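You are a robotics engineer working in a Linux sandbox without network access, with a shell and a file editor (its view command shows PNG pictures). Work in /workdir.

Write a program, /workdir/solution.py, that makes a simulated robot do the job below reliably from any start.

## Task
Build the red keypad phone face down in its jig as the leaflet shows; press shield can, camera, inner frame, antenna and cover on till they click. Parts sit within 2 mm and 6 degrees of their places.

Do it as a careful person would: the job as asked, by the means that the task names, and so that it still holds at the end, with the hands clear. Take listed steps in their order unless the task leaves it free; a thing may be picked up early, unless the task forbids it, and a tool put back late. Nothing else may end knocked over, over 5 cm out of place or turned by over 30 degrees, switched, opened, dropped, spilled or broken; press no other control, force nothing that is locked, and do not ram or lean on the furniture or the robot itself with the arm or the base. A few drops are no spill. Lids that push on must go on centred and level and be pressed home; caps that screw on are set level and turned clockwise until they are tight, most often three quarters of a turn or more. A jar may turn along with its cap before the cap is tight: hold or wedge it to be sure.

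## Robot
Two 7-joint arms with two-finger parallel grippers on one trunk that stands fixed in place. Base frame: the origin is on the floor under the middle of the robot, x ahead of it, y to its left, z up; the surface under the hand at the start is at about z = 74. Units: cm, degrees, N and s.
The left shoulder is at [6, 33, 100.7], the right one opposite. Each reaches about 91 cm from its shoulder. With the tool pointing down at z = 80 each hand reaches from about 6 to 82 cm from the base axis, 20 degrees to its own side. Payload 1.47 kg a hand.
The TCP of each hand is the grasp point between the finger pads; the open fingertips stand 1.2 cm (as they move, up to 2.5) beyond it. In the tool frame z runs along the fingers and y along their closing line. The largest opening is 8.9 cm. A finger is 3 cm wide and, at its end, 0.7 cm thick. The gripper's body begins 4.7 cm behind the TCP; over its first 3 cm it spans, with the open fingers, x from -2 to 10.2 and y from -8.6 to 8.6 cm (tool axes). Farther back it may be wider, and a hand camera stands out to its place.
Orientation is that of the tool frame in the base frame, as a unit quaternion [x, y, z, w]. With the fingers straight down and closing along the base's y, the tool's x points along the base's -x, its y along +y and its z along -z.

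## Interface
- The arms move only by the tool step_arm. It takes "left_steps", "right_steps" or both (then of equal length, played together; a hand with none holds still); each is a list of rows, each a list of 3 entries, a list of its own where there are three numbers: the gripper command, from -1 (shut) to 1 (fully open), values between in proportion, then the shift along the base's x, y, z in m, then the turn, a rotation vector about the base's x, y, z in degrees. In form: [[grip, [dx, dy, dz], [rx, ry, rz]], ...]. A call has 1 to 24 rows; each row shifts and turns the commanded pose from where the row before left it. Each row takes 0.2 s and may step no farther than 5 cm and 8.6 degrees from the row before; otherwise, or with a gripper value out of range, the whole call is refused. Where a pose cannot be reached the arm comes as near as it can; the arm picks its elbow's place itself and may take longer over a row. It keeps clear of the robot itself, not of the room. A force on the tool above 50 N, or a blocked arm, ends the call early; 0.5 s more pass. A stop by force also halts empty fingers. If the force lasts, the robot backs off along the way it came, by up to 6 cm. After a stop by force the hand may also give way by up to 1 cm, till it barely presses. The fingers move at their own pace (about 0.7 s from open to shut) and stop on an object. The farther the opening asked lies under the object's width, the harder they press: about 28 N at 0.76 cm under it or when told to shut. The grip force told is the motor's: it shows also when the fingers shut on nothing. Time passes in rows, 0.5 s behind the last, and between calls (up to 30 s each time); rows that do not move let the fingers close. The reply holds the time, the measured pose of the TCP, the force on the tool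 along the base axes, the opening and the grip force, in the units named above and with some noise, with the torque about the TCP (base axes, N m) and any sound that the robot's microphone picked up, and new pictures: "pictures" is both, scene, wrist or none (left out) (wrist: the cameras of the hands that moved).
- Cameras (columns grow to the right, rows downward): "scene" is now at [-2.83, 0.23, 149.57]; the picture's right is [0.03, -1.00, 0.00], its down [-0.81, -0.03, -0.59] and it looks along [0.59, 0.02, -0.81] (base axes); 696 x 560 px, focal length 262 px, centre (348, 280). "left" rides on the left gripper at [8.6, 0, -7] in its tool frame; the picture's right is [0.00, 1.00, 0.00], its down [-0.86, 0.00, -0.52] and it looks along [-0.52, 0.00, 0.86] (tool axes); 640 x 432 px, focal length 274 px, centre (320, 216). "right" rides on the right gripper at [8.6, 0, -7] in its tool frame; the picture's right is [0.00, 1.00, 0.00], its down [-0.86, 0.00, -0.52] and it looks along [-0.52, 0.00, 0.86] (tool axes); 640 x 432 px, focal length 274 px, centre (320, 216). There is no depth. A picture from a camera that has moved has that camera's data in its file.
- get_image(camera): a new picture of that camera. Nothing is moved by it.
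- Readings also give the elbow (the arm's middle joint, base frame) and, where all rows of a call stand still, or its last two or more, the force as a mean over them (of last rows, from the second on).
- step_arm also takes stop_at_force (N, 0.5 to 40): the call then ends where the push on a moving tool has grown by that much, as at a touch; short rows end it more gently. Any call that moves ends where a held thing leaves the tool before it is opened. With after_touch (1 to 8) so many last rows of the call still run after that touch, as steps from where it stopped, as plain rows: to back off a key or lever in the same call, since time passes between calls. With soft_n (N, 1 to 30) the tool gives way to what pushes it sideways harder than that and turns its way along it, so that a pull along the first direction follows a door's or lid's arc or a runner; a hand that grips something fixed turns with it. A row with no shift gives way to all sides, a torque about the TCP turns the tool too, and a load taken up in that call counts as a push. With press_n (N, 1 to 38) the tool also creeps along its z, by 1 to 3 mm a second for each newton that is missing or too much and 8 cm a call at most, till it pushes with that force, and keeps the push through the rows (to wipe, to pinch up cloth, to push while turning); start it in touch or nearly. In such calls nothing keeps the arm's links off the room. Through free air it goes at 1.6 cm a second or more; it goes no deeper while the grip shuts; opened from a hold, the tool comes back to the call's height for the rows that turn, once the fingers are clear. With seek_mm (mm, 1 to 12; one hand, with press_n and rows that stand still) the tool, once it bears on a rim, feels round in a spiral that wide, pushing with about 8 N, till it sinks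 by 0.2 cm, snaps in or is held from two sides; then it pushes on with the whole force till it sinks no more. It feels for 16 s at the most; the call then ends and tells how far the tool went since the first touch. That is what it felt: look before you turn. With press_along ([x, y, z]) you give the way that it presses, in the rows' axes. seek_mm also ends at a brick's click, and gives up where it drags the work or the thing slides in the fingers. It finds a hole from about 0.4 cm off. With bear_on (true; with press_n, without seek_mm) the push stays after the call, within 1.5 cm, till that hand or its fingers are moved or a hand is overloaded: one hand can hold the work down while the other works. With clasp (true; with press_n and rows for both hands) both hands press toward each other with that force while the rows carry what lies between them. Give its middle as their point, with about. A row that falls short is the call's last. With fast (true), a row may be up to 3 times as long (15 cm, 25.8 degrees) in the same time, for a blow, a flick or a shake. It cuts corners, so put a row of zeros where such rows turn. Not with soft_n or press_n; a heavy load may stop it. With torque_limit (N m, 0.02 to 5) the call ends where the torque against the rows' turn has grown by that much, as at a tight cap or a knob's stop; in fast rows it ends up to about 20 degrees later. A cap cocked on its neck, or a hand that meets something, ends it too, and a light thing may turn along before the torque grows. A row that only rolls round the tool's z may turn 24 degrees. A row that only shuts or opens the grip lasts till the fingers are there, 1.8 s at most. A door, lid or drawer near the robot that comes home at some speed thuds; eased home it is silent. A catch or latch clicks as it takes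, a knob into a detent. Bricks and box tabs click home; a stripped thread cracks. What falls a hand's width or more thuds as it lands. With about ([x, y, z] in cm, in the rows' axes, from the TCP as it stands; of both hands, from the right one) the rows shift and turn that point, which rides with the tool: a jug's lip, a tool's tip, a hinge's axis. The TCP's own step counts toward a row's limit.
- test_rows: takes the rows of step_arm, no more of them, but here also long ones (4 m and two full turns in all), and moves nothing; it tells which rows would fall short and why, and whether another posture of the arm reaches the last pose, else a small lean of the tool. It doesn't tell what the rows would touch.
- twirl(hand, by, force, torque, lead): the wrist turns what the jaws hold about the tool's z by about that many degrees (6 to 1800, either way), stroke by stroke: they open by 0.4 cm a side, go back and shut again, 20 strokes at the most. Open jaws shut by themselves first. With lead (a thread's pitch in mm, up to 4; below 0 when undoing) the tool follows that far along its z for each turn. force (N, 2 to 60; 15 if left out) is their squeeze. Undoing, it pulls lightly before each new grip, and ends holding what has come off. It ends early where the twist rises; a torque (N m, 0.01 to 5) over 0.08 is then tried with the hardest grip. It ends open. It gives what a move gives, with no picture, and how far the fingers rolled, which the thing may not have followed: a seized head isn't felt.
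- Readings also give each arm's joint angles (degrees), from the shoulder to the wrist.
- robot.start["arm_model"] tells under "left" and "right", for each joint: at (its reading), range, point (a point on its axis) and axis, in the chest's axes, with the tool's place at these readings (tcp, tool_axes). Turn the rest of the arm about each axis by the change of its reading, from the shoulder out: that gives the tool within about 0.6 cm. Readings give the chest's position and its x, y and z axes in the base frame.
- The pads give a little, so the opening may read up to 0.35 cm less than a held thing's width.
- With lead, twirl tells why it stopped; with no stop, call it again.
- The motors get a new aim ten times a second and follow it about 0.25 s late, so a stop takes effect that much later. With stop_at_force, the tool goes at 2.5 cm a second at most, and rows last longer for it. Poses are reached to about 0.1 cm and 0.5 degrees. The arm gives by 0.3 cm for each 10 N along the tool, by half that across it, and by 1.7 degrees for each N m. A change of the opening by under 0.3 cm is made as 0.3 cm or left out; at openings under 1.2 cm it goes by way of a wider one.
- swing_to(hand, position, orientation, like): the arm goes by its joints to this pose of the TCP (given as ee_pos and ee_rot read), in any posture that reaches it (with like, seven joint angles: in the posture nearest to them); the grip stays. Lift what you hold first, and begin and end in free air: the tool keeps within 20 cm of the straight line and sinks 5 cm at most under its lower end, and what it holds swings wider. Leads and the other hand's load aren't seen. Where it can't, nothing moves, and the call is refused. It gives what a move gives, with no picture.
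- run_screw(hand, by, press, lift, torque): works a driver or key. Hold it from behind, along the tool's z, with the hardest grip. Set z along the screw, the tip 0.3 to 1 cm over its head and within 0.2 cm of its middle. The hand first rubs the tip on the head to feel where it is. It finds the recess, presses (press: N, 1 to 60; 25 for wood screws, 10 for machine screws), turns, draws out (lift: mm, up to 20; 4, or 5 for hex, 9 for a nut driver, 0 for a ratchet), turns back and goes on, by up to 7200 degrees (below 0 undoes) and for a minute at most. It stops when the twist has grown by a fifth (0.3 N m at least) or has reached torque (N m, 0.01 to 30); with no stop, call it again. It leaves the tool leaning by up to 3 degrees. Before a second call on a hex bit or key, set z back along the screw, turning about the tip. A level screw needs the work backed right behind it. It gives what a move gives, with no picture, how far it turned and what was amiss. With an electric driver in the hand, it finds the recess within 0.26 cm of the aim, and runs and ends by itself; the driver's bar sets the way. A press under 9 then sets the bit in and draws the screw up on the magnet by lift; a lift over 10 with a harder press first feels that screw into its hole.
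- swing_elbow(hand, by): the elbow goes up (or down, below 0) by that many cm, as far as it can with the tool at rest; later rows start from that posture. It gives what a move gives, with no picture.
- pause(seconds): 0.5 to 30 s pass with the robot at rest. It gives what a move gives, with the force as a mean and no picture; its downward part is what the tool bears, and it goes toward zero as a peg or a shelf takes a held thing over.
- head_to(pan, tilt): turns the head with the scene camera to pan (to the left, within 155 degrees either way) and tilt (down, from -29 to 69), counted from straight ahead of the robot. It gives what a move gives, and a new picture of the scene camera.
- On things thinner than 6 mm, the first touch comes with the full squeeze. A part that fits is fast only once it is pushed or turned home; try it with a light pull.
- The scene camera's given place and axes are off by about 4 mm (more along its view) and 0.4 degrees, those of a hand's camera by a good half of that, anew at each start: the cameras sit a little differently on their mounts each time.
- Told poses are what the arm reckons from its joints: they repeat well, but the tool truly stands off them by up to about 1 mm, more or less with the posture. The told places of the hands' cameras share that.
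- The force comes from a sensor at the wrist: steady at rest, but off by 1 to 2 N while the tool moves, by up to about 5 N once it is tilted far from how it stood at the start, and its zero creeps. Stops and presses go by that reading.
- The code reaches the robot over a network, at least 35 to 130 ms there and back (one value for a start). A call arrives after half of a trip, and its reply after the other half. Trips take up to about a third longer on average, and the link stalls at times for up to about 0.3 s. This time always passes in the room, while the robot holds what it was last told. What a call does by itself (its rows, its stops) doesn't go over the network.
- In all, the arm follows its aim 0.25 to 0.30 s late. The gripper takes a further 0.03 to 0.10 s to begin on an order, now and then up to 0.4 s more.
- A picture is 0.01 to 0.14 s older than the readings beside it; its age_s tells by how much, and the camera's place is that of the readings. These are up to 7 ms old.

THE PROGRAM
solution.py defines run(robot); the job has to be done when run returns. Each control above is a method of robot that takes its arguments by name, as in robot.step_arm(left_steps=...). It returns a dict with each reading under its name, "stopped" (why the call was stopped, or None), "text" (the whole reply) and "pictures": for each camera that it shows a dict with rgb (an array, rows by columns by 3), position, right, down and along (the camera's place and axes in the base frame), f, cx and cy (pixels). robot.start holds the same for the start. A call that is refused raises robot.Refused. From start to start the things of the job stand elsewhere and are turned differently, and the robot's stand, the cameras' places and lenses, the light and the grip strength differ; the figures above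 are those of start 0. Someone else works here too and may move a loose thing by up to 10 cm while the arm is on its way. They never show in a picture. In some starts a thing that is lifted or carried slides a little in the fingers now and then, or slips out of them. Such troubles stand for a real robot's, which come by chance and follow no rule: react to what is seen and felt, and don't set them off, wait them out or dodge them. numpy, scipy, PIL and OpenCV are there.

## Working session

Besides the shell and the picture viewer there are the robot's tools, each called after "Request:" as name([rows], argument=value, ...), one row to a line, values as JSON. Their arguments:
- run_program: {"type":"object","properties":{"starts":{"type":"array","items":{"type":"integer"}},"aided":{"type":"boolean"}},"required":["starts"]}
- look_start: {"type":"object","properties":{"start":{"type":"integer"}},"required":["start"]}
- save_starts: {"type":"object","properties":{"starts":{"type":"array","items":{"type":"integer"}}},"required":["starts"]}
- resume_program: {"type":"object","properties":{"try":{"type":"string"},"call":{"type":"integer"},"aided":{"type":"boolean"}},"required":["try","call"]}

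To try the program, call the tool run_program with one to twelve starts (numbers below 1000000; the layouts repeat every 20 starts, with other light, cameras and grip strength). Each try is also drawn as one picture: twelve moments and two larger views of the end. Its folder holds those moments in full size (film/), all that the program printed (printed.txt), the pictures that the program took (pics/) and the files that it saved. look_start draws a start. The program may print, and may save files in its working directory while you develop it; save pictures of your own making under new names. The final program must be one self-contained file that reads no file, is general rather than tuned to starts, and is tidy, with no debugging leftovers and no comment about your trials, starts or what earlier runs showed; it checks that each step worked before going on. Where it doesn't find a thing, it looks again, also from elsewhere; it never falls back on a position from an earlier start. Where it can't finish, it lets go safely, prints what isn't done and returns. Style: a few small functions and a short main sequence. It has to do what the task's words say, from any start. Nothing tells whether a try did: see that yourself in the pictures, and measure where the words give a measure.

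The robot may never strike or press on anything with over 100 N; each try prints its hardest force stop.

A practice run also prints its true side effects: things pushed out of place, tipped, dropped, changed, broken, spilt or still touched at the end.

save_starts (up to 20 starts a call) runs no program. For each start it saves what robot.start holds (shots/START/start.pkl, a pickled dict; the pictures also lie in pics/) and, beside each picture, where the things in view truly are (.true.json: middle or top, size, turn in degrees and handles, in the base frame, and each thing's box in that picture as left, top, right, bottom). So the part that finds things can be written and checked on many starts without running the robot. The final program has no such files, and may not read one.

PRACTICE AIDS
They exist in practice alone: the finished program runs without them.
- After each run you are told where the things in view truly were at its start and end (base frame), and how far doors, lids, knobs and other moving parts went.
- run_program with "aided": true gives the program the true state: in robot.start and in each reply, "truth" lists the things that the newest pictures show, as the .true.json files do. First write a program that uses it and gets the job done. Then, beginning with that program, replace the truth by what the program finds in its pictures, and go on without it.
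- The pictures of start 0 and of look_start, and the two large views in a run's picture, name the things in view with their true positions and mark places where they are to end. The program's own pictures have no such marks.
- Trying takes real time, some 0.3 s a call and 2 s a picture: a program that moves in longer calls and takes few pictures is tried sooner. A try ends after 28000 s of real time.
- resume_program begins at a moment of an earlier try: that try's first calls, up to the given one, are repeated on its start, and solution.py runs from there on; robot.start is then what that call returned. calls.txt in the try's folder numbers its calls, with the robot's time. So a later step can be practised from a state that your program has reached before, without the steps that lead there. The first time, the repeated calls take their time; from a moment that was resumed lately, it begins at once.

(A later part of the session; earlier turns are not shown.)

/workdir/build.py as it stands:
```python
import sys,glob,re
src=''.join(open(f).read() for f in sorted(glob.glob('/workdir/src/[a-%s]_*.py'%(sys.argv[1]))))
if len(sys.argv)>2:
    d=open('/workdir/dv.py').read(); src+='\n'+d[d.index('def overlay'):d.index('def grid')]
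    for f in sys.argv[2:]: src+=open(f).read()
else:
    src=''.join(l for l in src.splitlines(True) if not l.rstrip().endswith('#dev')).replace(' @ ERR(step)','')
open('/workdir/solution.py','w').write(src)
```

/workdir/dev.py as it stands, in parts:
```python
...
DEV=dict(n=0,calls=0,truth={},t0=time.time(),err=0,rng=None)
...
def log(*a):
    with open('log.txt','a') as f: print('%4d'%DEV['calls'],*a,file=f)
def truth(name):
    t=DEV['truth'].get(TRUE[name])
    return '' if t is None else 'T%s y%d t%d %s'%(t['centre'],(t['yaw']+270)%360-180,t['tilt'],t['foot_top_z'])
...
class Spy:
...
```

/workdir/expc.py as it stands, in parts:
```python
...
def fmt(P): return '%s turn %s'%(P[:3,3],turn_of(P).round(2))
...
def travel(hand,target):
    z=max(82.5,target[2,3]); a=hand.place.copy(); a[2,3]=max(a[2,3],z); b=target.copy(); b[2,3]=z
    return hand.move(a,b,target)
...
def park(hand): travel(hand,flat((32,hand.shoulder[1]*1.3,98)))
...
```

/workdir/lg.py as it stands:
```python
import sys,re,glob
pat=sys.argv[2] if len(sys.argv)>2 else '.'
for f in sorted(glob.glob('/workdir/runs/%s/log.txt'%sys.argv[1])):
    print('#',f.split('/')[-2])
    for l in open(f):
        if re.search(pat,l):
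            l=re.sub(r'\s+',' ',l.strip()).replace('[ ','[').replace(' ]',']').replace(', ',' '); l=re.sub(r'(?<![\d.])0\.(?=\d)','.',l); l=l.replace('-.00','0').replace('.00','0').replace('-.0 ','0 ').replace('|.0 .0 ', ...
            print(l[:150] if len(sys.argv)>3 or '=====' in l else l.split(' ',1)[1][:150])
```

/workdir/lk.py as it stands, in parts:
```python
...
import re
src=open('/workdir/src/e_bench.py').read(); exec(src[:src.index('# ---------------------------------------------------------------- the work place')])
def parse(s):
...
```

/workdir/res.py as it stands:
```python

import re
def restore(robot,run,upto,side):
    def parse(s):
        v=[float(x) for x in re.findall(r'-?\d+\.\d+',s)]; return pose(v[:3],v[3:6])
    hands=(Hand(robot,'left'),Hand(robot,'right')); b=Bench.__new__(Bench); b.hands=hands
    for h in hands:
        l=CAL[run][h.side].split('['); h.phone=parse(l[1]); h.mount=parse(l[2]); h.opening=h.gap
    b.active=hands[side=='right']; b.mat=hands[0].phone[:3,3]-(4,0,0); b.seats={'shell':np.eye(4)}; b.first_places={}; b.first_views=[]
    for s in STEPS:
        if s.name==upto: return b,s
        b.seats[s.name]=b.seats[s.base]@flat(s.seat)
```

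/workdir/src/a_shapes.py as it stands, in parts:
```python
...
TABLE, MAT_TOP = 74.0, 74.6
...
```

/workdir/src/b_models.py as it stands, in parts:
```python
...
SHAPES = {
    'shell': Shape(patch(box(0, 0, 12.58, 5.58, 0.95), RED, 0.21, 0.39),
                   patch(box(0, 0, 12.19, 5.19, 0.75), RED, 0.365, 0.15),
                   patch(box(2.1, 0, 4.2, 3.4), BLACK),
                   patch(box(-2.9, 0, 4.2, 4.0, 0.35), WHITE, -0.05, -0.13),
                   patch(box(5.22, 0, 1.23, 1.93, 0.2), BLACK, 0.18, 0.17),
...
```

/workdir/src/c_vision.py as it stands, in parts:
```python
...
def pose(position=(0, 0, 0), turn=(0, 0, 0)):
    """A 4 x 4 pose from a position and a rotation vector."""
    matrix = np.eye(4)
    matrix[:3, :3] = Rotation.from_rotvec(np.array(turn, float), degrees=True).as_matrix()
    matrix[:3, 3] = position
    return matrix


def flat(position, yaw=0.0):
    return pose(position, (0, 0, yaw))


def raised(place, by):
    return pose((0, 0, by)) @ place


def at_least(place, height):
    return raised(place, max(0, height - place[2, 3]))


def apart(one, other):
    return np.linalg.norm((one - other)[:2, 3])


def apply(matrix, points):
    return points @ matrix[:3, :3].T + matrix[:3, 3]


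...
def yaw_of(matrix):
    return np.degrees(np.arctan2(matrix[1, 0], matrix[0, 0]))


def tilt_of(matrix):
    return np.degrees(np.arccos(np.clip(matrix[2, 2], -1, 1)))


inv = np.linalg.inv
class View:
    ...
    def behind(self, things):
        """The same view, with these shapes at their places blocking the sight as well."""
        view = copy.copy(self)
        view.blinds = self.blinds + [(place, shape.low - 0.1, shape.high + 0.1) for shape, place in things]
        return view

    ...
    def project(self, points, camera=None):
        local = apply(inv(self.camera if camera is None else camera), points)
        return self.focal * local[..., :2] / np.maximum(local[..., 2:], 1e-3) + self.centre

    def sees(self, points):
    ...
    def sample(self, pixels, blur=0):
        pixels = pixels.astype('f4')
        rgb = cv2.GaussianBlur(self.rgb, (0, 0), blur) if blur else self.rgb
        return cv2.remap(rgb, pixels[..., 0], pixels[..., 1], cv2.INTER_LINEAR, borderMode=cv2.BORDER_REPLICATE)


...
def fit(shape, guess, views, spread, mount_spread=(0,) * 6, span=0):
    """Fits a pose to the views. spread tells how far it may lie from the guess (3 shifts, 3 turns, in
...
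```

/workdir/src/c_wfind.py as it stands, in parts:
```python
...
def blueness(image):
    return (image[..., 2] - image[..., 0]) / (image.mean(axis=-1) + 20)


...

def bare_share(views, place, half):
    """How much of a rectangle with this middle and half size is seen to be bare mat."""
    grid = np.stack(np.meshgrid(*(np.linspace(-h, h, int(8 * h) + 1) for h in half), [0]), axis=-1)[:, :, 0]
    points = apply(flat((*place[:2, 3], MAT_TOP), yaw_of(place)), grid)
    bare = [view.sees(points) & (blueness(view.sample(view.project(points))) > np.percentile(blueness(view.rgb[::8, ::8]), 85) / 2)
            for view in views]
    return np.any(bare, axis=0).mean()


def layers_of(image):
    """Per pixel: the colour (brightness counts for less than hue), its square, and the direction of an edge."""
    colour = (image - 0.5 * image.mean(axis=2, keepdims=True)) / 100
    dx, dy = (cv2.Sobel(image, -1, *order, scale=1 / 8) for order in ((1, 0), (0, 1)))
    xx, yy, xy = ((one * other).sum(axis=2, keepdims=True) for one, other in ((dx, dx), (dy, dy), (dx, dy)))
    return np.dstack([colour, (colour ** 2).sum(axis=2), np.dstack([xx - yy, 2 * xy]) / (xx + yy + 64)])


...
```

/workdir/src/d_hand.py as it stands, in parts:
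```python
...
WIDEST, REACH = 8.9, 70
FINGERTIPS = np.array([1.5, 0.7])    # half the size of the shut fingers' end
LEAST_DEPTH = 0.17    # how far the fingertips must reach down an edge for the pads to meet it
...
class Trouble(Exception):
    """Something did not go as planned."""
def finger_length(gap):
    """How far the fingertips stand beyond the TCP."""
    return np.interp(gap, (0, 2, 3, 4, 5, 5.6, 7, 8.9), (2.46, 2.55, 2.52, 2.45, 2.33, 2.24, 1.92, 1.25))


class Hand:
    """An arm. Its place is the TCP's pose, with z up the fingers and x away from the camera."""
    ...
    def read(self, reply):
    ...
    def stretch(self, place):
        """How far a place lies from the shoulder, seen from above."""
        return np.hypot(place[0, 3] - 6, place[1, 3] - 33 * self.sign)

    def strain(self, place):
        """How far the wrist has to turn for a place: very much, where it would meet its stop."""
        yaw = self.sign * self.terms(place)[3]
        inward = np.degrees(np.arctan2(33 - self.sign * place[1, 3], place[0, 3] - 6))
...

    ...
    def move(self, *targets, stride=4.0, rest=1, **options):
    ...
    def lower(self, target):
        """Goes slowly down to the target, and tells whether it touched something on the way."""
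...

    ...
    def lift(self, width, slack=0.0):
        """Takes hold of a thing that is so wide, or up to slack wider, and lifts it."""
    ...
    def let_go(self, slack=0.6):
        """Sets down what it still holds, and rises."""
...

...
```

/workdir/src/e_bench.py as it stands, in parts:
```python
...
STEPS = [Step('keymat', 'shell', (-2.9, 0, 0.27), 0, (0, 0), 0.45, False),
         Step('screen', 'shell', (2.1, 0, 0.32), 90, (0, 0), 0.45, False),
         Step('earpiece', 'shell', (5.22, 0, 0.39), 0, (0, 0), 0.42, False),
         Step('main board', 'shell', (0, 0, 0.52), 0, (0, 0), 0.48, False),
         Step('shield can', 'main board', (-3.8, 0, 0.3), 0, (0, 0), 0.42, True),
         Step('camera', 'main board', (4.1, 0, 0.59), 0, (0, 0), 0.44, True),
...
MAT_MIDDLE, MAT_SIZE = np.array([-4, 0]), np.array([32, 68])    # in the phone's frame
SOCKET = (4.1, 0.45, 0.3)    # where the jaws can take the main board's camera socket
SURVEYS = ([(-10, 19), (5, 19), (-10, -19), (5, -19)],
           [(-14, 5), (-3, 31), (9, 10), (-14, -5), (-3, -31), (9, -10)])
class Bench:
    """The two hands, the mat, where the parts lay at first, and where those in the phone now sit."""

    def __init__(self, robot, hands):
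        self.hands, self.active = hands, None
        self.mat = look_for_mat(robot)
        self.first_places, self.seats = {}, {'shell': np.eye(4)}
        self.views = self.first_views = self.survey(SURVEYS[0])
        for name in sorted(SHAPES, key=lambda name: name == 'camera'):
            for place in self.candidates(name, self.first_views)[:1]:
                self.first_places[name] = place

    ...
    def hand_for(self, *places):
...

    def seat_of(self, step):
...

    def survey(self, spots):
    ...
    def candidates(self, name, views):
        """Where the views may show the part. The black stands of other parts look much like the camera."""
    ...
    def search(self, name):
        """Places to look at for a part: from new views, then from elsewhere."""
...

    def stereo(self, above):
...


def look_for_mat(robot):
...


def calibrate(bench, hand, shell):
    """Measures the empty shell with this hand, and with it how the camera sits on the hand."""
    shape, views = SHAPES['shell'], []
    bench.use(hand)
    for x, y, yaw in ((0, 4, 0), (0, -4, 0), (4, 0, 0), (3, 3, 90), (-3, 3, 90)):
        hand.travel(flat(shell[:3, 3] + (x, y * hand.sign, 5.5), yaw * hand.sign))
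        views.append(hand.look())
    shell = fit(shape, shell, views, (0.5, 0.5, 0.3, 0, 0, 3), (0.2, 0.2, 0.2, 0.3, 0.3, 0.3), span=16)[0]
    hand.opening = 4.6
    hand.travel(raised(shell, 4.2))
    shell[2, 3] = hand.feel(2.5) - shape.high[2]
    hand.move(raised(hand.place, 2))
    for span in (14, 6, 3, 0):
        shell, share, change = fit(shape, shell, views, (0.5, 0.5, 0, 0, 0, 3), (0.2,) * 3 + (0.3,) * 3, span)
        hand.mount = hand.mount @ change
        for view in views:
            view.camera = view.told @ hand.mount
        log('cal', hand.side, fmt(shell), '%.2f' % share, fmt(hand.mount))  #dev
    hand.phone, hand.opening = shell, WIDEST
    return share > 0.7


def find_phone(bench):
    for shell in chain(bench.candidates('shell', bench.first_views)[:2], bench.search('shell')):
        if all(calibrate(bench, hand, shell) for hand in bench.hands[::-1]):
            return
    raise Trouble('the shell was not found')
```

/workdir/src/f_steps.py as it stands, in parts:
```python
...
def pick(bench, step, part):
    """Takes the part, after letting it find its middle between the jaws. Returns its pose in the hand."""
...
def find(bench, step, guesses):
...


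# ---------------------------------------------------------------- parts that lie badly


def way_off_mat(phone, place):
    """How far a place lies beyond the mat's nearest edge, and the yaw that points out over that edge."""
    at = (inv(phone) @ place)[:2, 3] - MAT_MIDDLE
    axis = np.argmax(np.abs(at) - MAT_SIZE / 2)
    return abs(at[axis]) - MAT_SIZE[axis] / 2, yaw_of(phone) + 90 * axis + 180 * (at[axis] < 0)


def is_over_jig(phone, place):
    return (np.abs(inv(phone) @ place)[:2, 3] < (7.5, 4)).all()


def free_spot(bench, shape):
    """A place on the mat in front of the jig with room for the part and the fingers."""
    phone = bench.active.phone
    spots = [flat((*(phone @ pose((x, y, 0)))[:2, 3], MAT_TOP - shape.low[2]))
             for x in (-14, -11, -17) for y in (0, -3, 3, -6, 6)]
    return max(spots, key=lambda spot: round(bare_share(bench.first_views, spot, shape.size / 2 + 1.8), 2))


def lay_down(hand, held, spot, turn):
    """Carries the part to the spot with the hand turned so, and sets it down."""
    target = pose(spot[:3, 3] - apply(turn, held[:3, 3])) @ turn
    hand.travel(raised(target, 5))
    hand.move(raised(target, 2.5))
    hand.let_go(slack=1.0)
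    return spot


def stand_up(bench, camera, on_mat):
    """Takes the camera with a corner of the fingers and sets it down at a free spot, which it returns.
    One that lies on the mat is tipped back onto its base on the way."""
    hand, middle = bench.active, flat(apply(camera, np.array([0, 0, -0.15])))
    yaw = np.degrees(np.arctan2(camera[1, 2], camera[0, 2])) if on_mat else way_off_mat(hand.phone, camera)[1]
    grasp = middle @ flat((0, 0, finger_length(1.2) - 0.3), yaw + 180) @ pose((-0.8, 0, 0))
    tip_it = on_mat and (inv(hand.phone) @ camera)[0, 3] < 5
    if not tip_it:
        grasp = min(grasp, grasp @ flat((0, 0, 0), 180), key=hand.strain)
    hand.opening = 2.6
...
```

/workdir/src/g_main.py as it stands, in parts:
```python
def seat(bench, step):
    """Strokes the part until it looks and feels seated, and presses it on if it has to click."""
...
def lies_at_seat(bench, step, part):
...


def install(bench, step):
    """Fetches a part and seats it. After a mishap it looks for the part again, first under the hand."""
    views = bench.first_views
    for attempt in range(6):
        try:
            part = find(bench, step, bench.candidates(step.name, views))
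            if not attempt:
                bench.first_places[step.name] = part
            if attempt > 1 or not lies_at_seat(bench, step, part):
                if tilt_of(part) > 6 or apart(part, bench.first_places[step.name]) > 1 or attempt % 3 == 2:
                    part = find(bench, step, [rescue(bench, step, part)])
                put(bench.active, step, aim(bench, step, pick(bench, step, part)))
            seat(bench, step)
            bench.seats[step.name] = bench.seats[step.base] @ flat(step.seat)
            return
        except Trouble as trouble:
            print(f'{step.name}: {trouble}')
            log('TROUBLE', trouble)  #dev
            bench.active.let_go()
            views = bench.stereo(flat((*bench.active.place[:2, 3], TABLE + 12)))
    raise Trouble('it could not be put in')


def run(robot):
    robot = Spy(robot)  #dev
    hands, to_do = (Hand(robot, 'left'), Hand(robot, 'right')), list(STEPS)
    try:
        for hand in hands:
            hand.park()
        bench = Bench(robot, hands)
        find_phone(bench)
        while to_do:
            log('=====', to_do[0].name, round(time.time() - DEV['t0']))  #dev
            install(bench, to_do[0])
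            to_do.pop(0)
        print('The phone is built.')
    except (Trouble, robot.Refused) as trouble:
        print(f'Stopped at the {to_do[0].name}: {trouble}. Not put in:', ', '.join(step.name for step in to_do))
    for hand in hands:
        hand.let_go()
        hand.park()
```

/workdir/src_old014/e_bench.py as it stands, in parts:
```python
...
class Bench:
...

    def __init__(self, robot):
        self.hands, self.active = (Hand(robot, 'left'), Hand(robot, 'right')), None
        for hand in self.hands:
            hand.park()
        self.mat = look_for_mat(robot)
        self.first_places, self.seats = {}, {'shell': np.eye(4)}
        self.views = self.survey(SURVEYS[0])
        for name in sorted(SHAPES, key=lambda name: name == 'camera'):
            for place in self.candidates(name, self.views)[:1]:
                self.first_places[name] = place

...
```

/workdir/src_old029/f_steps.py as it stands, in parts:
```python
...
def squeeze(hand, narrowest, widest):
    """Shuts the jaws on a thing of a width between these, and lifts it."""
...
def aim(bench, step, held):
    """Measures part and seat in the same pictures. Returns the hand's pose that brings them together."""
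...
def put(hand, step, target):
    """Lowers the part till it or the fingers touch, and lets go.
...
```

```bash
cd /workdir && python - <<'E'
def sub(p,a,b):
    s=open(p).read(); assert s.count(a)==1,(p,a,s.count(a)); open(p,'w').write(s.replace(a,b))
p='src/c_wfind.py'
s=open(p).read(); i=s.index('def bare_share'); j=s.index('def layers_of')
open(p,'w').write(s[:i]+'''def clutter(views, place, half):
    """How much of a rectangle with this middle and half size is seen to be something else than bare mat."""
    grid = np.stack(np.meshgrid(*(np.linspace(-h, h, int(8 * h) + 1) for h in half), [0]), axis=-1)[:, :, 0]
    points = apply(flat((*place[:2, 3], MAT_TOP), yaw_of(place)), grid)
    seen = np.array([view.sees(points) for view in views])
    blue = [blueness(view.sample(view.project(points))) > np.percentile(blueness(view.rgb[::8, ::8]), 85) / 2
            for view in views]
    return (seen.any(axis=0) & ~(seen & blue).any(axis=0)).mean()


'''+s[j:])

p='src/e_bench.py'
sub(p,'''SOCKET = (4.1, 0.45, 0.3)    # where the jaws can take the main board's camera socket
''','''JIG_WIDTH = 7.8
''')
sub(p,'''    def __init__(self, robot, hands):
        self.hands, self.active = hands, None
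        self.mat = look_for_mat(robot)
        self.first_places, self.seats = {}, {'shell': np.eye(4)}
        self.views = self.first_views = self.survey(SURVEYS[0])
''','''    def __init__(self, robot):
        self.robot, self.hands, self.active = robot, (Hand(robot, 'left'), Hand(robot, 'right')), None
        self.seats, self.way_back = {'shell': np.eye(4)}, None

    def take_stock(self):
        for hand in self.hands:
            hand.park()
        self.mat, self.first_places = look_for_mat(self.robot), {}
        self.views = self.first_views = self.survey(SURVEYS[0])
''')
s=open(p).read(); i=s.index('def find_phone')
open(p,'w').write(s[:i]+'''def slide_board(bench, shell, by):
    """Takes the jig by its near end and slides the whole job board along x. Returns where the shell is then."""
    hand, near_end = bench.hand_for(shell), shell @ pose((-5.5, 0, 0))
    grasp = flat((*near_end[:2, 3], MAT_TOP + 0.15 + finger_length(JIG_WIDTH)), yaw_of(shell))
    hand.opening = WIDEST
    hand.travel(raised(grasp, 2))
    hand.lower(grasp)
    hand.squeeze(JIG_WIDTH)
    hand.move(pose((by, 0, 0)) @ grasp, stride=0.4, stop_at_force=25)
    shell = hand.place @ inv(grasp) @ shell
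    hand.let_go(slack=1.1)
    return shell


def draw_near(bench, shell):
    """Draws the job board closer if a hand cannot reach the shell. Returns where the shell is then."""
    by = max(hand.stretch(shell) for hand in bench.hands) - 65
    if by > 3:
        bench.hand_for(shell)
        views = bench.stereo(raised(shell, 6))
        shell, share, _ = fit(SHAPES['shell'], shell, views, (0.5, 0.5, 0.3, 0, 0, 3), MOUNT_SPREAD, span=16)
        log('far', fmt(shell), '%.2f' % share, truth('shell'))  #dev
        if share > 0.55:
            shell = slide_board(bench, shell, -by)
            bench.way_back = shell, by
            bench.take_stock()
    return shell


def find_phone(bench):
    bench.take_stock()
    for rough in chain(bench.candidates('shell', bench.first_views)[:2], bench.search('shell')):
        shell = draw_near(bench, rough)
        if all(calibrate(bench, hand, shell) for hand in bench.hands[::-1]):
            return
    raise Trouble('the shell was not found')
''')
sub(p,"(0.5, 0.5, 0.3, 0, 0, 3), (0.2, 0.2, 0.2, 0.3, 0.3, 0.3), span=16)","(0.5, 0.5, 0.3, 0, 0, 3), MOUNT_SPREAD, span=16)")
sub(p,"(0.2,) * 3 + (0.3,) * 3, span)","MOUNT_SPREAD, span)")
sub(p,"JIG_WIDTH = 7.8\n","JIG_WIDTH = 7.8\nMOUNT_SPREAD = (0.2, 0.2, 0.2, 0.3, 0.3, 0.3)    # how far a hand's camera may sit from its told place\n")

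p='src/f_steps.py'
s=open(p).read(); i=s.index('\n\n# ---------------------------------------------------------------- parts that lie badly')
open(p,'w').write(s[:i])
open('src/f_tbad.py','w').write('''

# ---------------------------------------------------------------- parts that lie badly

SOCKET = (4.1, 0.45, 0.3)    # where the jaws can take the main board's camera socket


def way_off_mat(phone, place):
    """How far a place lies beyond the mat's nearest edge, and the yaw that points out over that edge."""
    at = (inv(phone) @ place)[:2, 3] - MAT_MIDDLE
    axis = np.argmax(np.abs(at) - MAT_SIZE / 2)
    return abs(at[axis]) - MAT_SIZE[axis] / 2, yaw_of(phone) + 90 * axis + 180 * (at[axis] < 0)


def is_over_jig(phone, place):
    return (np.abs(inv(phone) @ place)[:2, 3] < (7.5, JIG_WIDTH / 2)).all()


def free_spot(bench, shape, part):
    """A place on the mat in front of the jig with room for the part and the fingers."""
    phone = bench.active.phone
    views = [view.behind([(shape, part)]) for view in bench.stereo(flat(phone[:3, 3] + (-14, 0, 10)))]
    spots = [flat((*(phone @ pose((x, y, 0)))[:2, 3], MAT_TOP - shape.low[2]))
             for x in (-14, -11, -17) for y in (0, -3, 3, -6, 6)]
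    return min(spots, key=lambda spot: round(sum(clutter(views, spot, shape.size / 2 + gap) for gap in (0.4, 1.8)), 2))


def lay_down(hand, held, spot, turn):
    """Carries the part to the spot with the hand turned so, and sets it down."""
    target = pose(spot[:3, 3] - apply(turn, held[:3, 3])) @ turn
    log('   lay at', fmt(inv(hand.phone) @ spot))  #dev
    hand.travel(raised(target, 5))
    hand.move(raised(target, 2.5))
    hand.let_go(slack=1.0)
    return spot


def stand_up(bench, camera, on_mat):
    """Takes the camera with a corner of the fingers and sets it down at a free spot, which it returns.
    One that lies on the mat is tipped back onto its base on the way."""
    hand, middle = bench.active, flat(apply(camera, np.array([0, 0, -0.15])))
    spot = free_spot(bench, SHAPES['camera'], camera)
    yaw = np.degrees(np.arctan2(camera[1, 2], camera[0, 2])) if on_mat else way_off_mat(hand.phone, camera)[1]
    grasp = middle @ flat((0, 0, finger_length(1.2) - 0.3), yaw + 180) @ pose((-0.8, 0, 0))
    tip_it = on_mat and (inv(hand.phone) @ camera)[0, 3] < 5
    if not tip_it:
        grasp = min(grasp, grasp @ flat((0, 0, 0), 180), key=hand.strain)
    hand.opening = 2.6
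    hand.travel(raised(grasp, 2))
    if hand.lower(grasp):
        hand.move(raised(hand.place, 0.08))
    log('   camera reach', fmt(inv(grasp) @ hand.place))  #dev
    held = inv(hand.place) @ middle
    hand.lift(0.85, slack=0.85)
    turn = flat((0, 0, 0), 90 * hand.sign) @ pose(turn=(0, 62, 0)) if tip_it else np.eye(4)
    log('   tipped', tip_it)  #dev
    return lay_down(hand, held, spot, turn)


def shove(hand, shape, part, yaw, distance):
    """Pushes a part that far towards the yaw with the side of the shut fingertips. Returns where it should be."""
    way = flat(part[:3, 3], yaw)
    edge = apply(inv(way) @ part, shape.points[shape.index == 0])
    rear = min(edge[np.abs(edge[:, 1]) < FINGERTIPS[0] + 0.3], key=lambda point: point[0])
    start = way @ pose((rear[0] - FINGERTIPS[1] - 0.4, 0, rear[2] + finger_length(0) - 0.4))
    start = min((start @ flat((0, 0, 0), turn) for turn in (90, -90)), key=hand.strain)
    hand.opening = 0
    hand.travel(raised(start, 1.5))
    in_touch = {'press_n': 2} if hand.lower(start) else {}
    shift = pose(way[:3, 0] * (distance + 0.4))
    log('SHOVE', '%d %.2f' % (yaw, distance), in_touch, '%.2f' % (hand.place - start)[2, 3])  #dev
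    hand.move(at_least(shift @ start, hand.place[2, 3]), stride=0.2, stop_at_force=5, **in_touch)
    log('   shoved', fmt(inv(shift @ start) @ hand.place))  #dev
    hand.move(raised(hand.place, 1.5), stride=0.7)
    return pose(way[:3, 0] * distance) @ part


def way_out(shape, part, views):
    """The yaw in which a part is best pushed: downhill, towards bare mat, and with room behind it."""
    def trouble_ahead(way):
        long, wide = np.abs(apply(inv(way) @ part, shape.points)[:, :2]).max(axis=0)
        ahead = clutter(views, way @ pose((long + 1.5, 0, 0)), (1.5, wide))
        return ahead + clutter(views, way @ pose((-long - 1.1, 0, 0)), (0.8, 1.6)) - 6 * way[:3, 0] @ part[:3, 2]

    return yaw_of(min((flat(part[:3, 3], yaw_of(part) + turn) for turn in range(0, 360, 45)), key=trouble_ahead))


def slide_out(bench, step, card):
    """Pushes the card lengthwise along a clear lane until it overhangs the mat's edge.
    Returns its pose there, and that of fingers beside the mat."""
    for _ in range(8):
        hand = bench.active
        at = inv(hand.phone) @ card
        axis = int(abs(at[1, 1]) > abs(at[0, 1]))
        sign = np.sign(at[1, 3]) if axis else -1
        way = flat(card[:3, 3], yaw_of(hand.phone) + (90 * sign if axis else 180))
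        to_edge = MAT_SIZE[axis] / 2 - sign * (at[axis, 3] - MAT_MIDDLE[axis])
        if to_edge < 0.6:
            along = card[:3, 1] / (card[:3, 1] @ way[:3, 0])
            return card, flat(card[:3, 3] + along * (to_edge + 1.75), yaw_of(card) + 90)
        aside = min(np.arange(-6, 6.1, 0.5), key=lambda aside: 0.001 * abs(aside) + sum(
            clutter(bench.first_views, way @ pose(middle), half) for middle, half in
            (((to_edge / 2 - 1.8, aside, 0), (to_edge / 2 + 1.3, 1.9)), ((0, aside / 2, 0), (1.7, abs(aside) / 2 + 1)))))
        if aside:
            push = yaw_of(way) + 90 * np.sign(aside), abs(aside)
        else:
            push = yaw_of(way), to_edge - 0.4 if to_edge < 3 else min(to_edge - 2, 10)
        card = find(bench, step, [shove(hand, SHAPES[step.name], card, *push)])
    raise Trouble("it could not be slid to the mat's edge")


def rough_grasps(shape, part, views):
    """Ways to take a part that lies anyhow: the middle between the edges that the jaws meet, and the width there.
    Those with bare mat under the fingers and with both edges at one height come first."""
    ways = []
    for turn in range(0, 180, 90 if shape.symmetry else 30):
        long, wide = shape.size[::-1] if turn == 90 else shape.size
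        turned = part @ flat((0, 0, 0), turn)
        across = turned[:3, 1]
        yaw, roll = np.degrees((np.arctan2(-across[0], across[1]), np.arcsin(across[2])))
        for shift in np.linspace(-1, 1, 5):
            height = apply(turned, np.array([shift * long / 2, 0, 0]))[2]
            middle = apply(turned, np.array([shift * max(long / 2, 1.2), 0, 0]))
            place = flat((*middle[:2], height), yaw) @ pose(turn=(roll, 0, 0))
            crowd = max(clutter(views, place @ pose((0, y * (wide / 2 + 0.8), 0)), (1.7, 0.5)) for y in (-1, 1))
            if wide < WIDEST - 0.7 and abs(roll) < 28:
                ways.append((crowd - 0.1 * min(height - MAT_TOP, 0.6) + abs(roll) / 50 + 0.06 * abs(shift), place, wide))
    return [way[1:] for way in sorted(ways, key=lambda way: way[0])]


def rescue(bench, step, part, home):
    """Takes a dropped part wherever the fingers can reach down beside it, and sets it down at a spot that it returns.
    Where they cannot, it is pushed on a little. Main board and SIM card are too thin to be pinched off the mat,
    so they go back on their stands at home."""
    shape, views = SHAPES[step.name], bench.views
    ways = rough_grasps(shape, part, views)[:5]
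    if step.name == 'main board':
        ways = [(part @ flat(SOCKET, 90), 1.45)]
    if step.name == 'sim card' and part[2, 3] < MAT_TOP + 0.25:
        part, beside = slide_out(bench, step, part)
        ways = [(beside, shape.size[0])]
    hand, spot = bench.active, home if shape.low[2] > -0.1 else free_spot(bench, shape, part)
    for place, width in ways:
        grasp = min((place @ flat((0, 0, finger_length(width)), flip) for flip in (0, 180)), key=hand.strain)
        hand.opening = width + 0.7
        hand.travel(raised(grasp, 2.5))
        hand.move(grasp @ pose((0, 0, 1.2)), grasp @ pose((0, 0, 0.8)))
        hand.lower(grasp @ pose((0, 0, -0.5)))
        log('  reach', fmt(inv(part) @ place), '%.2f' % (inv(grasp) @ hand.place)[2, 3])  #dev
        if (inv(grasp) @ hand.place)[2, 3] < -LEAST_DEPTH:
            held = inv(hand.place) @ part
            hand.lift(width)
            turns = [flat((0, 0, 0), yaw_of(spot) - yaw_of(held) + flip) for flip in (0, 180)]
            return lay_down(hand, held, spot, min(turns, key=lambda turn: hand.strain(pose(spot[:3, 3]) @ turn)))
    shove(hand, shape, part, way_out(shape, part, views), 2.5)
    raise Trouble('the fingers could not reach it')
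''')

p='src/g_main.py'
s=open(p).read(); i=s.index('def install')
open(p,'w').write(s[:i]+'''def install(bench, step):
    """Fetches a part and seats it. After a mishap it looks for the part again, first under the hand."""
    views, home = bench.first_views, None
    for attempt in range(9):
        try:
            part = find(bench, step, bench.candidates(step.name, views))
            home = part if home is None else home
            if attempt > 1 or not lies_at_seat(bench, step, part):
                if tilt_of(part) > 6 or apart(part, home) > 1 or attempt % 3 == 2:
                    part = find(bench, step, [rescue(bench, step, part, home)])
                put(bench.active, step, aim(bench, step, pick(bench, step, part)))
            seat(bench, step)
            bench.seats[step.name] = bench.seats[step.base] @ flat(step.seat)
            return
        except Trouble as trouble:
            print(f'{step.name}: {trouble}')
            log('TROUBLE', trouble)  #dev
            bench.active.let_go()
            views = bench.stereo(flat((*bench.active.place[:2, 3], TABLE + 12)))
    raise Trouble('it could not be put in')


def leave(bench):
    """Lets go, slides the job board back if it was drawn near, and takes the hands away."""
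    for hand in bench.hands:
        hand.let_go()
    if bench.way_back:
        slide_board(bench, *bench.way_back)
    for hand in bench.hands:
        hand.park()


def run(robot):
    robot = Spy(robot)  #dev
    bench, to_do = Bench(robot), list(STEPS)
    try:
        find_phone(bench)
        while to_do:
            log('=====', to_do[0].name, round(time.time() - DEV['t0']))  #dev
            install(bench, to_do[0])
            to_do.pop(0)
        print('The phone is built.')
    except (Trouble, robot.Refused) as trouble:
        print(f'Stopped at the {to_do[0].name}: {trouble}. Not put in:', ', '.join(step.name for step in to_do))
    leave(bench)
''')
E
ls src; sed -n 1,200p res.py | head -3; cat expc.py | head -20
```

```text
a_shapes.py
b_models.py
c_vision.py
c_wfind.py
d_hand.py
e_bench.py
f_steps.py
f_tbad.py
f_tput.py
g_main.py

import re
def restore(robot,run,upto,side):
np.set_printoptions(precision=3,suppress=True,linewidth=200)
TRUE={'keymat':'white keymat','screen':'small screen','earpiece':'gold earpiece','main board':'green main board','shield can':'shield can','camera':'square camera','sim card':'yellow sim card','motor':'blue vibration motor','inner frame':'grey inner frame','antenna':'orange antenna','loudspeaker':'round loudspeaker','battery':'white battery pack','cover':'red battery cover','shell':'red face shell'}
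# name, base, seat, yaw, offset, depth, height of release, press
STEPS=[('keymat','shell',(-2.9,0,.3),0,(0,0),.15,.26,0),
('screen','shell',(2.1,0,.33),-90,(0,0),.15,.15,0),
('earpiece','shell',(5.22,0,.37),0,(-.95,0),.15,.14,0),
('main board','shell',(0,0,.48),0,(0,0),.17,.1,0),
('shield can','main board',(-3.8,0,.3),0,(0,0),.18,0,1),
('camera','main board',(4.1,0,.59),0,(0,0),.25,0,1),
('sim card','main board',(.8,0,.09),0,(0,0),.13,.23,0),
('motor','main board',(3.9,-1.7,.65),-90,(0,-.6),.3,0,0),
('inner frame','main board',(0,0,.5),0,(0,0),.35,0,1),
('antenna','inner frame',(5.36,-.36,.45),0,(0,0),.22,0,1),
('loudspeaker','inner frame',(-4.4,.4,.42),0,(0,0),.16,0,0),
('battery','inner frame',(.05,0,.5),0,(0,0),.3,0,0),
('cover','inner frame',(0,0,.77),0,(0,0),.8,0,1)]
N=[0]
def show(tag,shape,place,views):
    N[0]+=1
    cv2.imwrite('o%02d_%s.png'%(N[0],tag.replace(' ','_')),np.hstack([overlay(shape,place,v) for v in views])[...,::-1])
```

```bash
cd /workdir && cat > chaos2.py <<'E'

import pickle
class Done(Exception): pass
CH=dict(dropped=False,home={},rows=(0,1))
def pack(v): return dict(rgb=np.clip(v.rgb+.5,0,255).astype('u1'),told=v.told,camera=v.camera,focal=v.focal,centre=v.centre,blinds=v.blinds,hand=v.hand)
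_pick=pick
def pick(bench,step,part):
    CH['home'].setdefault(step.name,part); return _pick(bench,step,part)
def lies_at_seat(*a): return False
def aim(bench,step,held):
    hand=bench.active; rng=DEV['rng']
    if CH['dropped']:
        spot=CH['home'][step.name]
        turns=[flat((0,0,0),yaw_of(spot)-yaw_of(held)+f) for f in (0,180)]
        lay_down(hand,held,spot,min(turns,key=lambda t:hand.strain(pose(spot[:3,3])@t))); raise Done
    CH['dropped']=True
    above=raised(bench.seat_of(step)@inv(held),2.6); side=above@pose((4.5,5*hand.sign,0)); level=max(TABLE+6.8,above[2,3])
    rows=hand.rows([at_least(hand.place,level),at_least(side,level),side,above,above,above],4.0)[:24]
    k=int(rng.integers(1,max(2,len(rows)-4))); hand.opening=hand.gap+.8; hand.held_width=0
    for r in rows[k:]: r[0]=2*hand.opening/WIDEST-1
    hand.read(hand.robot.step_arm(**{hand.side+'_steps':rows[:k+3]}))
    log('DROP','%d/%d'%(k,len(rows)),'hand',(inv(hand.phone)@hand.place)[:2,3])
    raise Trouble('dropped')
def run(robot):
    robot=Spy(robot); bench=Bench(robot); find_phone(bench); S={s.name:s for s in STEPS}
    for s in STEPS: bench.seats[s.name]=bench.seats[s.base]@flat(s.seat)
    bad=set()
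    for name in PLAN:
        if name in bad: continue
        log('=====',name,round(time.time()-DEV['t0'])); CH['dropped']=False
        try: install(bench,S[name])
        except Done: log('OK',name)
        except Trouble as e: log('FAILED',name,e,truth(name)); bad.add(name)
    leave(bench)
E
echo "PLAN=['sim card','inner frame','sim card','inner frame','loudspeaker']" > plan.py; python build.py g dev.py chaos2.py plan.py && python -c "import solution"
```

```text
(no output)
```

Request:
run_program(starts=[17,3,5], aided=true)

```text
start 17: the program crashed; ended at 75 s after 40 calls; force stops 0; side effects: none; picture: runs/040_start17/film.png
truly, at the start (base frame, cm): gold earpiece middle [67.0, -24.5, 75.5], turned -90.0 degrees; small screen middle [56.0, 12.5, 75.5], turned -90.0 degrees; white keymat middle [58.0, -16.5, 75.5], turned -90.0 degrees; green main board middle [69.5, 12.5, 75.5], turned -90.0 degrees; blue vibration motor middle [74.0, -24.5, 75.6], turned -90.0 degrees; yellow sim card middle [59.5, -25.0, 75.3], turned -90.0 degrees; round loudspeaker middle [67.0, -16.5, 75.5], turned -90.0 degrees; white battery pack middle [56.0, 4.0, 75.5], turned -90.0 degrees; shield can middle [74.0, -16.5, 75.2], turned -90.0 degrees; square camera middle [53.6, -10.8, 75.0], turned -165.0 degrees; grey inner frame middle [69.5, 4.0, 75.0], turned -90.0 degrees; orange antenna middle [74.0, -32.0, 75.5], turned -90.0 degrees; red battery cover middle [60.8, 24.7, 75.4], turned 131.0 degrees; blue job board middle [65.0, -6.0, 75.9], turned -90.0 degrees; red face shell middle [69.0, -6.0, 75.9], turned -90.0 degrees
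truly, at the end (base frame, cm): small screen middle [56.0, 12.5, 75.5], turned -90.0 degrees; white keymat middle [58.0, -16.5, 75.5], turned -90.0 degrees; green main board middle [69.5, 12.5, 75.5], turned -90.0 degrees; yellow sim card middle [59.5, -25.0, 75.3], turned -90.0 degrees; round loudspeaker middle [67.0, -16.5, 75.5], turned -90.0 degrees; white battery pack middle [56.0, 4.0, 75.5], turned -90.0 degrees; shield can middle [74.0, -16.5, 75.2], turned -90.0 degrees; grey inner frame middle [69.5, 4.0, 75.0], turned -90.0 degrees; orange antenna middle [74.0, -32.0, 75.5], turned -90.0 degrees; red battery cover middle [60.8, 24.7, 75.4], turned 131.0 degrees; red face shell middle [69.0, -6.0, 75.9], turned -90.0 degrees; blue job board middle [65.0, -6.0, 75.9], turned -90.0 degrees; keypad phone leaflet middle [93.9, 1.1, 87.3], turned -93.0 degrees
Traceback (most recent call last):
  File "solution.py", line 1289, in run
    robot=Spy(robot); bench=Bench(robot); find_phone(bench); S={s.name:s for s in STEPS}
                                          ~~~~~~~~~~^^^^^^^
  File "solution.py", line 788, in find_phone
    if all(calibrate(bench, hand, shell) for hand in bench.hands[::-1]):
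       ~~~^^^^^^^^^^^^^^^^^^^^^^^^^^^^^^^^^^^^^^^^^^^^^^^^^^^^^^^^^^^^^
  File "solution.py", line 788, in <genexpr>
    if all(calibrate(bench, hand, shell) for hand in bench.hands[::-1]):
           ~~~~~~~~~^^^^^^^^^^^^^^^^^^^^
  File "solution.py", line 738, in calibrate
    hand.travel(flat(shell[:3, 3] + (x, y * hand.sign, 5.5), yaw * hand.sign))
    ~~~~~~~~~~~^^^^^^^^^^^^^^^^^^^^^^^^^^^^^^^^^^^^^^^^^^^^^^^^^^^^^^^^^^^^^^^
  File "solution.py", line 552, in travel
    self.swing(at_least(target, TABLE + 18))
    ~~~~~~~~~~^^^^^^^^^^^^^^^^^^^^^^^^^^^^^^
  File "solution.py", line 540, in swing
    self.read(self.robot.swing_to(hand=self.side, position=list(target[:3, 3]), orientation=list(quaternion),
              ~~~~~~~~~~~~~~~~~~~^^^^^^^^^^^^^^^^^^^^^^^^^^^^^^^^^^^^^^^^^^^^^^^^^^^^^^^^^^^^^^^^^^^^^^^^^^^^
  File "solution.py", line 1260, in call
    r=getattr(self.robot,name)(**k); DEV['calls']+=1
Refused: it found no way there; nothing moved

start 3: the program ran to its end; ended at 1637 s after 933 calls; force stops 0; side effects: none; picture: runs/040_start3/film.png
truly, at the start (base frame, cm): gold earpiece middle [42.0, -14.5, 75.5], turned -90.0 degrees; small screen middle [31.0, 22.5, 75.5], turned -90.0 degrees; white keymat middle [33.0, -6.5, 75.5], turned -90.0 degrees; green main board middle [44.5, 22.5, 75.5], turned -90.0 degrees; blue vibration motor middle [49.0, -14.5, 75.6], turned -90.0 degrees; yellow sim card middle [34.5, -15.0, 75.3], turned -90.0 degrees; round loudspeaker middle [42.0, -6.5, 75.5], turned -90.0 degrees; white battery pack middle [31.0, 14.0, 75.5], turned -90.0 degrees; shield can middle [49.0, -6.5, 75.2], turned -90.0 degrees; square camera middle [53.6, -9.6, 75.0], turned -133.0 degrees; grey inner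 frame middle [48.1, 14.5, 75.0], turned -102.0 degrees; orange antenna middle [49.0, -22.0, 75.5], turned -90.0 degrees; red battery cover middle [51.6, 36.4, 75.4], turned 138.0 degrees; red face shell middle [44.0, 4.0, 75.9], turned -90.0 degrees; blue job board middle [40.0, 4.0, 75.9], turned -90.0 degrees; keypad phone leaflet middle [70.9, -0.2, 87.3], turned -94.0 degrees
truly, at the end (base frame, cm): gold earpiece middle [42.0, -14.5, 75.5], turned -90.0 degrees; small screen middle [31.0, 22.5, 75.5], turned -90.0 degrees; white keymat middle [33.0, -6.5, 75.5], turned -90.0 degrees; green main board middle [44.5, 22.5, 75.5], turned -90.0 degrees; yellow sim card middle [36.8, -12.8, 74.6], turned -87.0 degrees; round loudspeaker middle [42.0, -6.4, 75.5], turned -91.0 degrees; white battery pack middle [31.0, 14.0, 75.5], turned -90.0 degrees; shield can middle [49.0, -6.5, 75.2], turned -90.0 degrees; square camera middle [53.6, -9.6, 75.0], turned -133.0 degrees; grey inner frame middle [48.1, 14.6, 75.0], turned -102.0 degrees; orange antenna middle [49.0, -22.0, 75.5], turned -90.0 degrees; red battery cover middle [51.6, 36.4, 75.4], turned 138.0 degrees; white usb lead middle [48.7, 65.3, 74.2]; white wide usb plug middle [46.6, 74.8, 74.4], turned 0.0 degrees
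sim card: dropped
inner frame: dropped
sim card: dropped
sim card: it could not be slid to the mat's edge
sim card: it could not be slid to the mat's edge
sim card: it could not be slid to the mat's edge
sim card: it could not be slid to the mat's edge
sim card: it could not be slid to the mat's edge
sim card: it could not be slid to the mat's edge
sim card: it could not be slid to the mat's edge
sim card: it could not be slid to the mat's edge
inner frame: dropped
loudspeaker: dropped

start 5: the program ran to its end; ended at 1721 s after 1139 calls; force stops 0; side effects: none; picture: runs/040_start5/film.png
truly, at the start (base frame, cm): gold earpiece middle [57.0, -24.5, 75.5], turned -90.0 degrees; small screen middle [46.0, 12.5, 75.5], turned -90.0 degrees; white keymat middle [48.0, -16.5, 75.5], turned -90.0 degrees; green main board middle [59.5, 12.5, 75.5], turned -90.0 degrees; blue vibration motor middle [64.0, -24.5, 75.6], turned -90.0 degrees; yellow sim card middle [49.5, -25.0, 75.3], turned -90.0 degrees; round loudspeaker middle [57.0, -16.5, 75.5], turned -90.0 degrees; white battery pack middle [46.0, 4.0, 75.5], turned -90.0 degrees; shield can middle [64.0, -16.5, 75.2], turned -90.0 degrees; square camera middle [43.3, -6.2, 75.0], turned 83.0 degrees; grey inner frame middle [59.5, 4.0, 75.0], turned -90.0 degrees; orange antenna middle [64.0, -32.0, 75.5], turned -90.0 degrees; red battery cover middle [63.8, 28.5, 75.3], turned -179.0 degrees; blue job board middle [55.0, -6.0, 75.9], turned -90.0 degrees; red face shell middle [59.0, -6.0, 75.9], turned -90.0 degrees
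truly, at the end (base frame, cm): gold earpiece middle [57.0, -24.5, 75.5], turned -90.0 degrees; small screen middle [46.0, 12.5, 75.5], turned -90.0 degrees; white keymat middle [48.0, -16.5, 75.5], turned -90.0 degrees; green main board middle [59.5, 12.5, 75.5], turned -90.0 degrees; blue vibration motor middle [64.0, -24.5, 75.6], turned -90.0 degrees; yellow sim card middle [54.5, -25.3, 74.6], turned -89.0 degrees; round loudspeaker middle [57.0, -16.4, 75.5], turned -90.0 degrees; white battery pack middle [46.0, 4.0, 75.5], turned -90.0 degrees; shield can middle [64.0, -16.5, 75.2], turned -93.0 degrees; square camera middle [43.3, -6.2, 75.0], turned 83.0 degrees; grey inner frame middle [59.6, 4.1, 75.0], turned -90.0 degrees; orange antenna middle [64.0, -32.0, 75.5], turned -90.0 degrees; red battery cover middle [63.8, 28.5, 75.3], turned -179.0 degrees; white usb lead middle [63.7, 55.3, 74.2]; white wide usb plug middle [61.6, 64.8, 74.4], turned 0.0 degrees; white small usb plug middle [65.8, 64.7, 74.4], turned 0.0 degrees
sim card: dropped
sim card: it could not be slid to the mat's edge
sim card: it could not be slid to the mat's edge
sim card: it could not be slid to the mat's edge
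sim card: it could not be slid to the mat's edge
sim card: it could not be slid to the mat's edge
sim card: it could not be slid to the mat's edge
sim card: it could not be slid to the mat's edge
sim card: it could not be slid to the mat's edge
inner frame: dropped
inner frame: dropped
loudspeaker: dropped
```

```bash
cd /workdir; python lg.py '040_start17' . 1; python lg.py '040_start3' . 1 | grep -v " cal " | head -60
```

```text
# 040_start17
19 far [69.18 -6.19 75.38|-.4] .46 T[69.0 -6.0 75.9] y0 t0 [75.2 76.6]
33 cal right [69.09 -6.04 75.34|.1] .82 [-.02 -.17 .21|-.5 .1 -.1]
33 cal right [69.09 -6.04 75.34|.1] .82 [-.02 -.17 .21|-.6 .1 -.1]
33 cal right [69.09 -6.04 75.34|.1] .82 [-.02 -.17 .21|-.6 .1 -.1]
33 cal right [69.09 -6.04 75.34|.1] .82 [-.02 -.17 .21|-.6 .1 -.1]
38 SHORT [.01 7.91 .05|-.1 -.2 -.2]
# 040_start3
45 ===== sim card 105
51 found right [34.40 -14.85 75.44|.3] t0 .94 T[34.5 -15.0 75.3] y0 t0 [75.3 75.4]
62 gap 2.5 2.50
64 DROP 1/12 hand [-2.18 -11.99]
64 TROUBLE dropped
74 found right [34.34 -14.82 75.49|5.6] t0 .95 T[34.5 -14.9 75.3] y5 t0 [75.3 75.4]
85 gap 2.5 2.50
86 lay at [-9.60 -19.01 .08|.0]
91 OK sim card
91 ===== inner frame 190
97 found left [48.10 14.55 75.06|-.2 0 -11.7] t0 .97 T[48.1 14.5 75.0] y-12 t0 [74.6 75.4]
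108 gap 5.07 5.10
110 DROP 3/8 hand [.03 .07]
110 TROUBLE dropped
120 found left [48.53 8.81 75.68|-13.7 .5 -.8] t13 .91 T[48.5 8.8 75.6] y-1 t13 [74.6 76.6]
127 reach [6.05 0 0|0 -.4 -.0] 1.14
130 reach [3.02 0 0|0 -.4 -.0] -.39
134 gap 5.07 5.10
135 lay at [-110 -60 -.30|.1]
144 found left [32.95 -1.86 760|-9.8 -5.8 .9] t11 .94 T[32.9 -1.9 75.9] y0 t11 [74.5 77.3]
156 gap 5.07 5.10
157 lay at [4.06 10.52 -.31|-.2 0 -11.6]
162 OK inner frame
162 ===== sim card 329
168 found right [34.47 -14.79 75.46|.1] t0 .94 T[34.6 -14.9 75.3] y0 t0 [75.3 75.4]
180 gap 2.5 2.50
182 DROP 2/12 hand [.38 -9.66]
182 TROUBLE dropped
192 found right [36.75 -12.60 74.69|3.2] t0 10 T[36.8 -12.8 74.6] y3 t0 [74.6 74.7]
194 SHOVE 0 .50 {'press_n': 2} .29
195 shoved [.05 -.86 .29|-.3 .0 .1]
200 found right [36.74 -12.61 74.69|3.2] t0 10 T[36.8 -12.8 74.6] y3 t0 [74.6 74.7]
202 SHOVE 0 .50 {'press_n': 2} .98
203 shoved [.06 -.82 .99|-.1 .1 -.3]
208 found right [36.74 -12.62 74.69|3.2] t0 .99 T[36.8 -12.8 74.6] y3 t0 [74.6 74.7]
210 SHOVE 0 .50 {'press_n': 2} 1.01
211 shoved [.07 -.68 .99|-.4 -.1 -.3]
216 found right [36.76 -12.60 74.69|3.2] t0 10 T[36.8 -12.8 74.6] y3 t0 [74.6 74.7]
218 SHOVE 0 .50 {'press_n': 2} .31
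219 shoved [-.03 -.81 .30|0 -.2 .2]
224 found right [36.74 -12.61 74.72|3.1] t0 .99 T[36.8 -12.8 74.6] y3 t0 [74.6 74.7]
226 SHOVE 0 .50 {'press_n': 2} .28
227 shoved [-.06 -.80 .28|-.1 .1 .1]
232 found right [36.73 -12.61 74.69|3.2] t0 10 T[36.8 -12.8 74.6] y3 t0 [74.6 74.7]
234 SHOVE 0 .50 {'press_n': 2} .31
235 shoved [.01 -.85 .31|.3 .2 -.3]
240 found right [36.74 -12.60 74.72|3.2] t0 10 T[36.8 -12.8 74.6] y3 t0 [74.6 74.7]
242 SHOVE 0 .50 {'press_n': 2} .27
243 shoved [.03 -.93 .28|.0 .2 .1]
248 found right [36.75 -12.63 74.69|3.2] t0 10 T[36.8 -12.8 74.6] y3 t0 [74.6 74.7]
250 SHOVE 0 .50 {'press_n': 2} .31
251 shoved [-.01 -.79 .31|-.2 .2 .0]
256 found right [36.75 -12.63 74.70|3.2] t0 .99 T[36.8 -12.8 74.6] y3 t0 [74.6 74.7]
256 TROUBLE it could not be slid to the mat's edge
266 found right [36.74 -12.59 74.71|3.3] t0 .99 T[36.8 -12.8 74.6] y3 t0 [74.6 74.7]
268 SHOVE 0 .50 {'press_n': 2} .29
269 shoved [-.01 -.83 .30|0 -.2 .2]
274 found right [36.74 -12.61 74.71|3.3] t0 10 T[36.8 -12.8 74.6] y3 t0 [74.6 74.7]
276 SHOVE 0 .50 {'press_n': 2} .29
```

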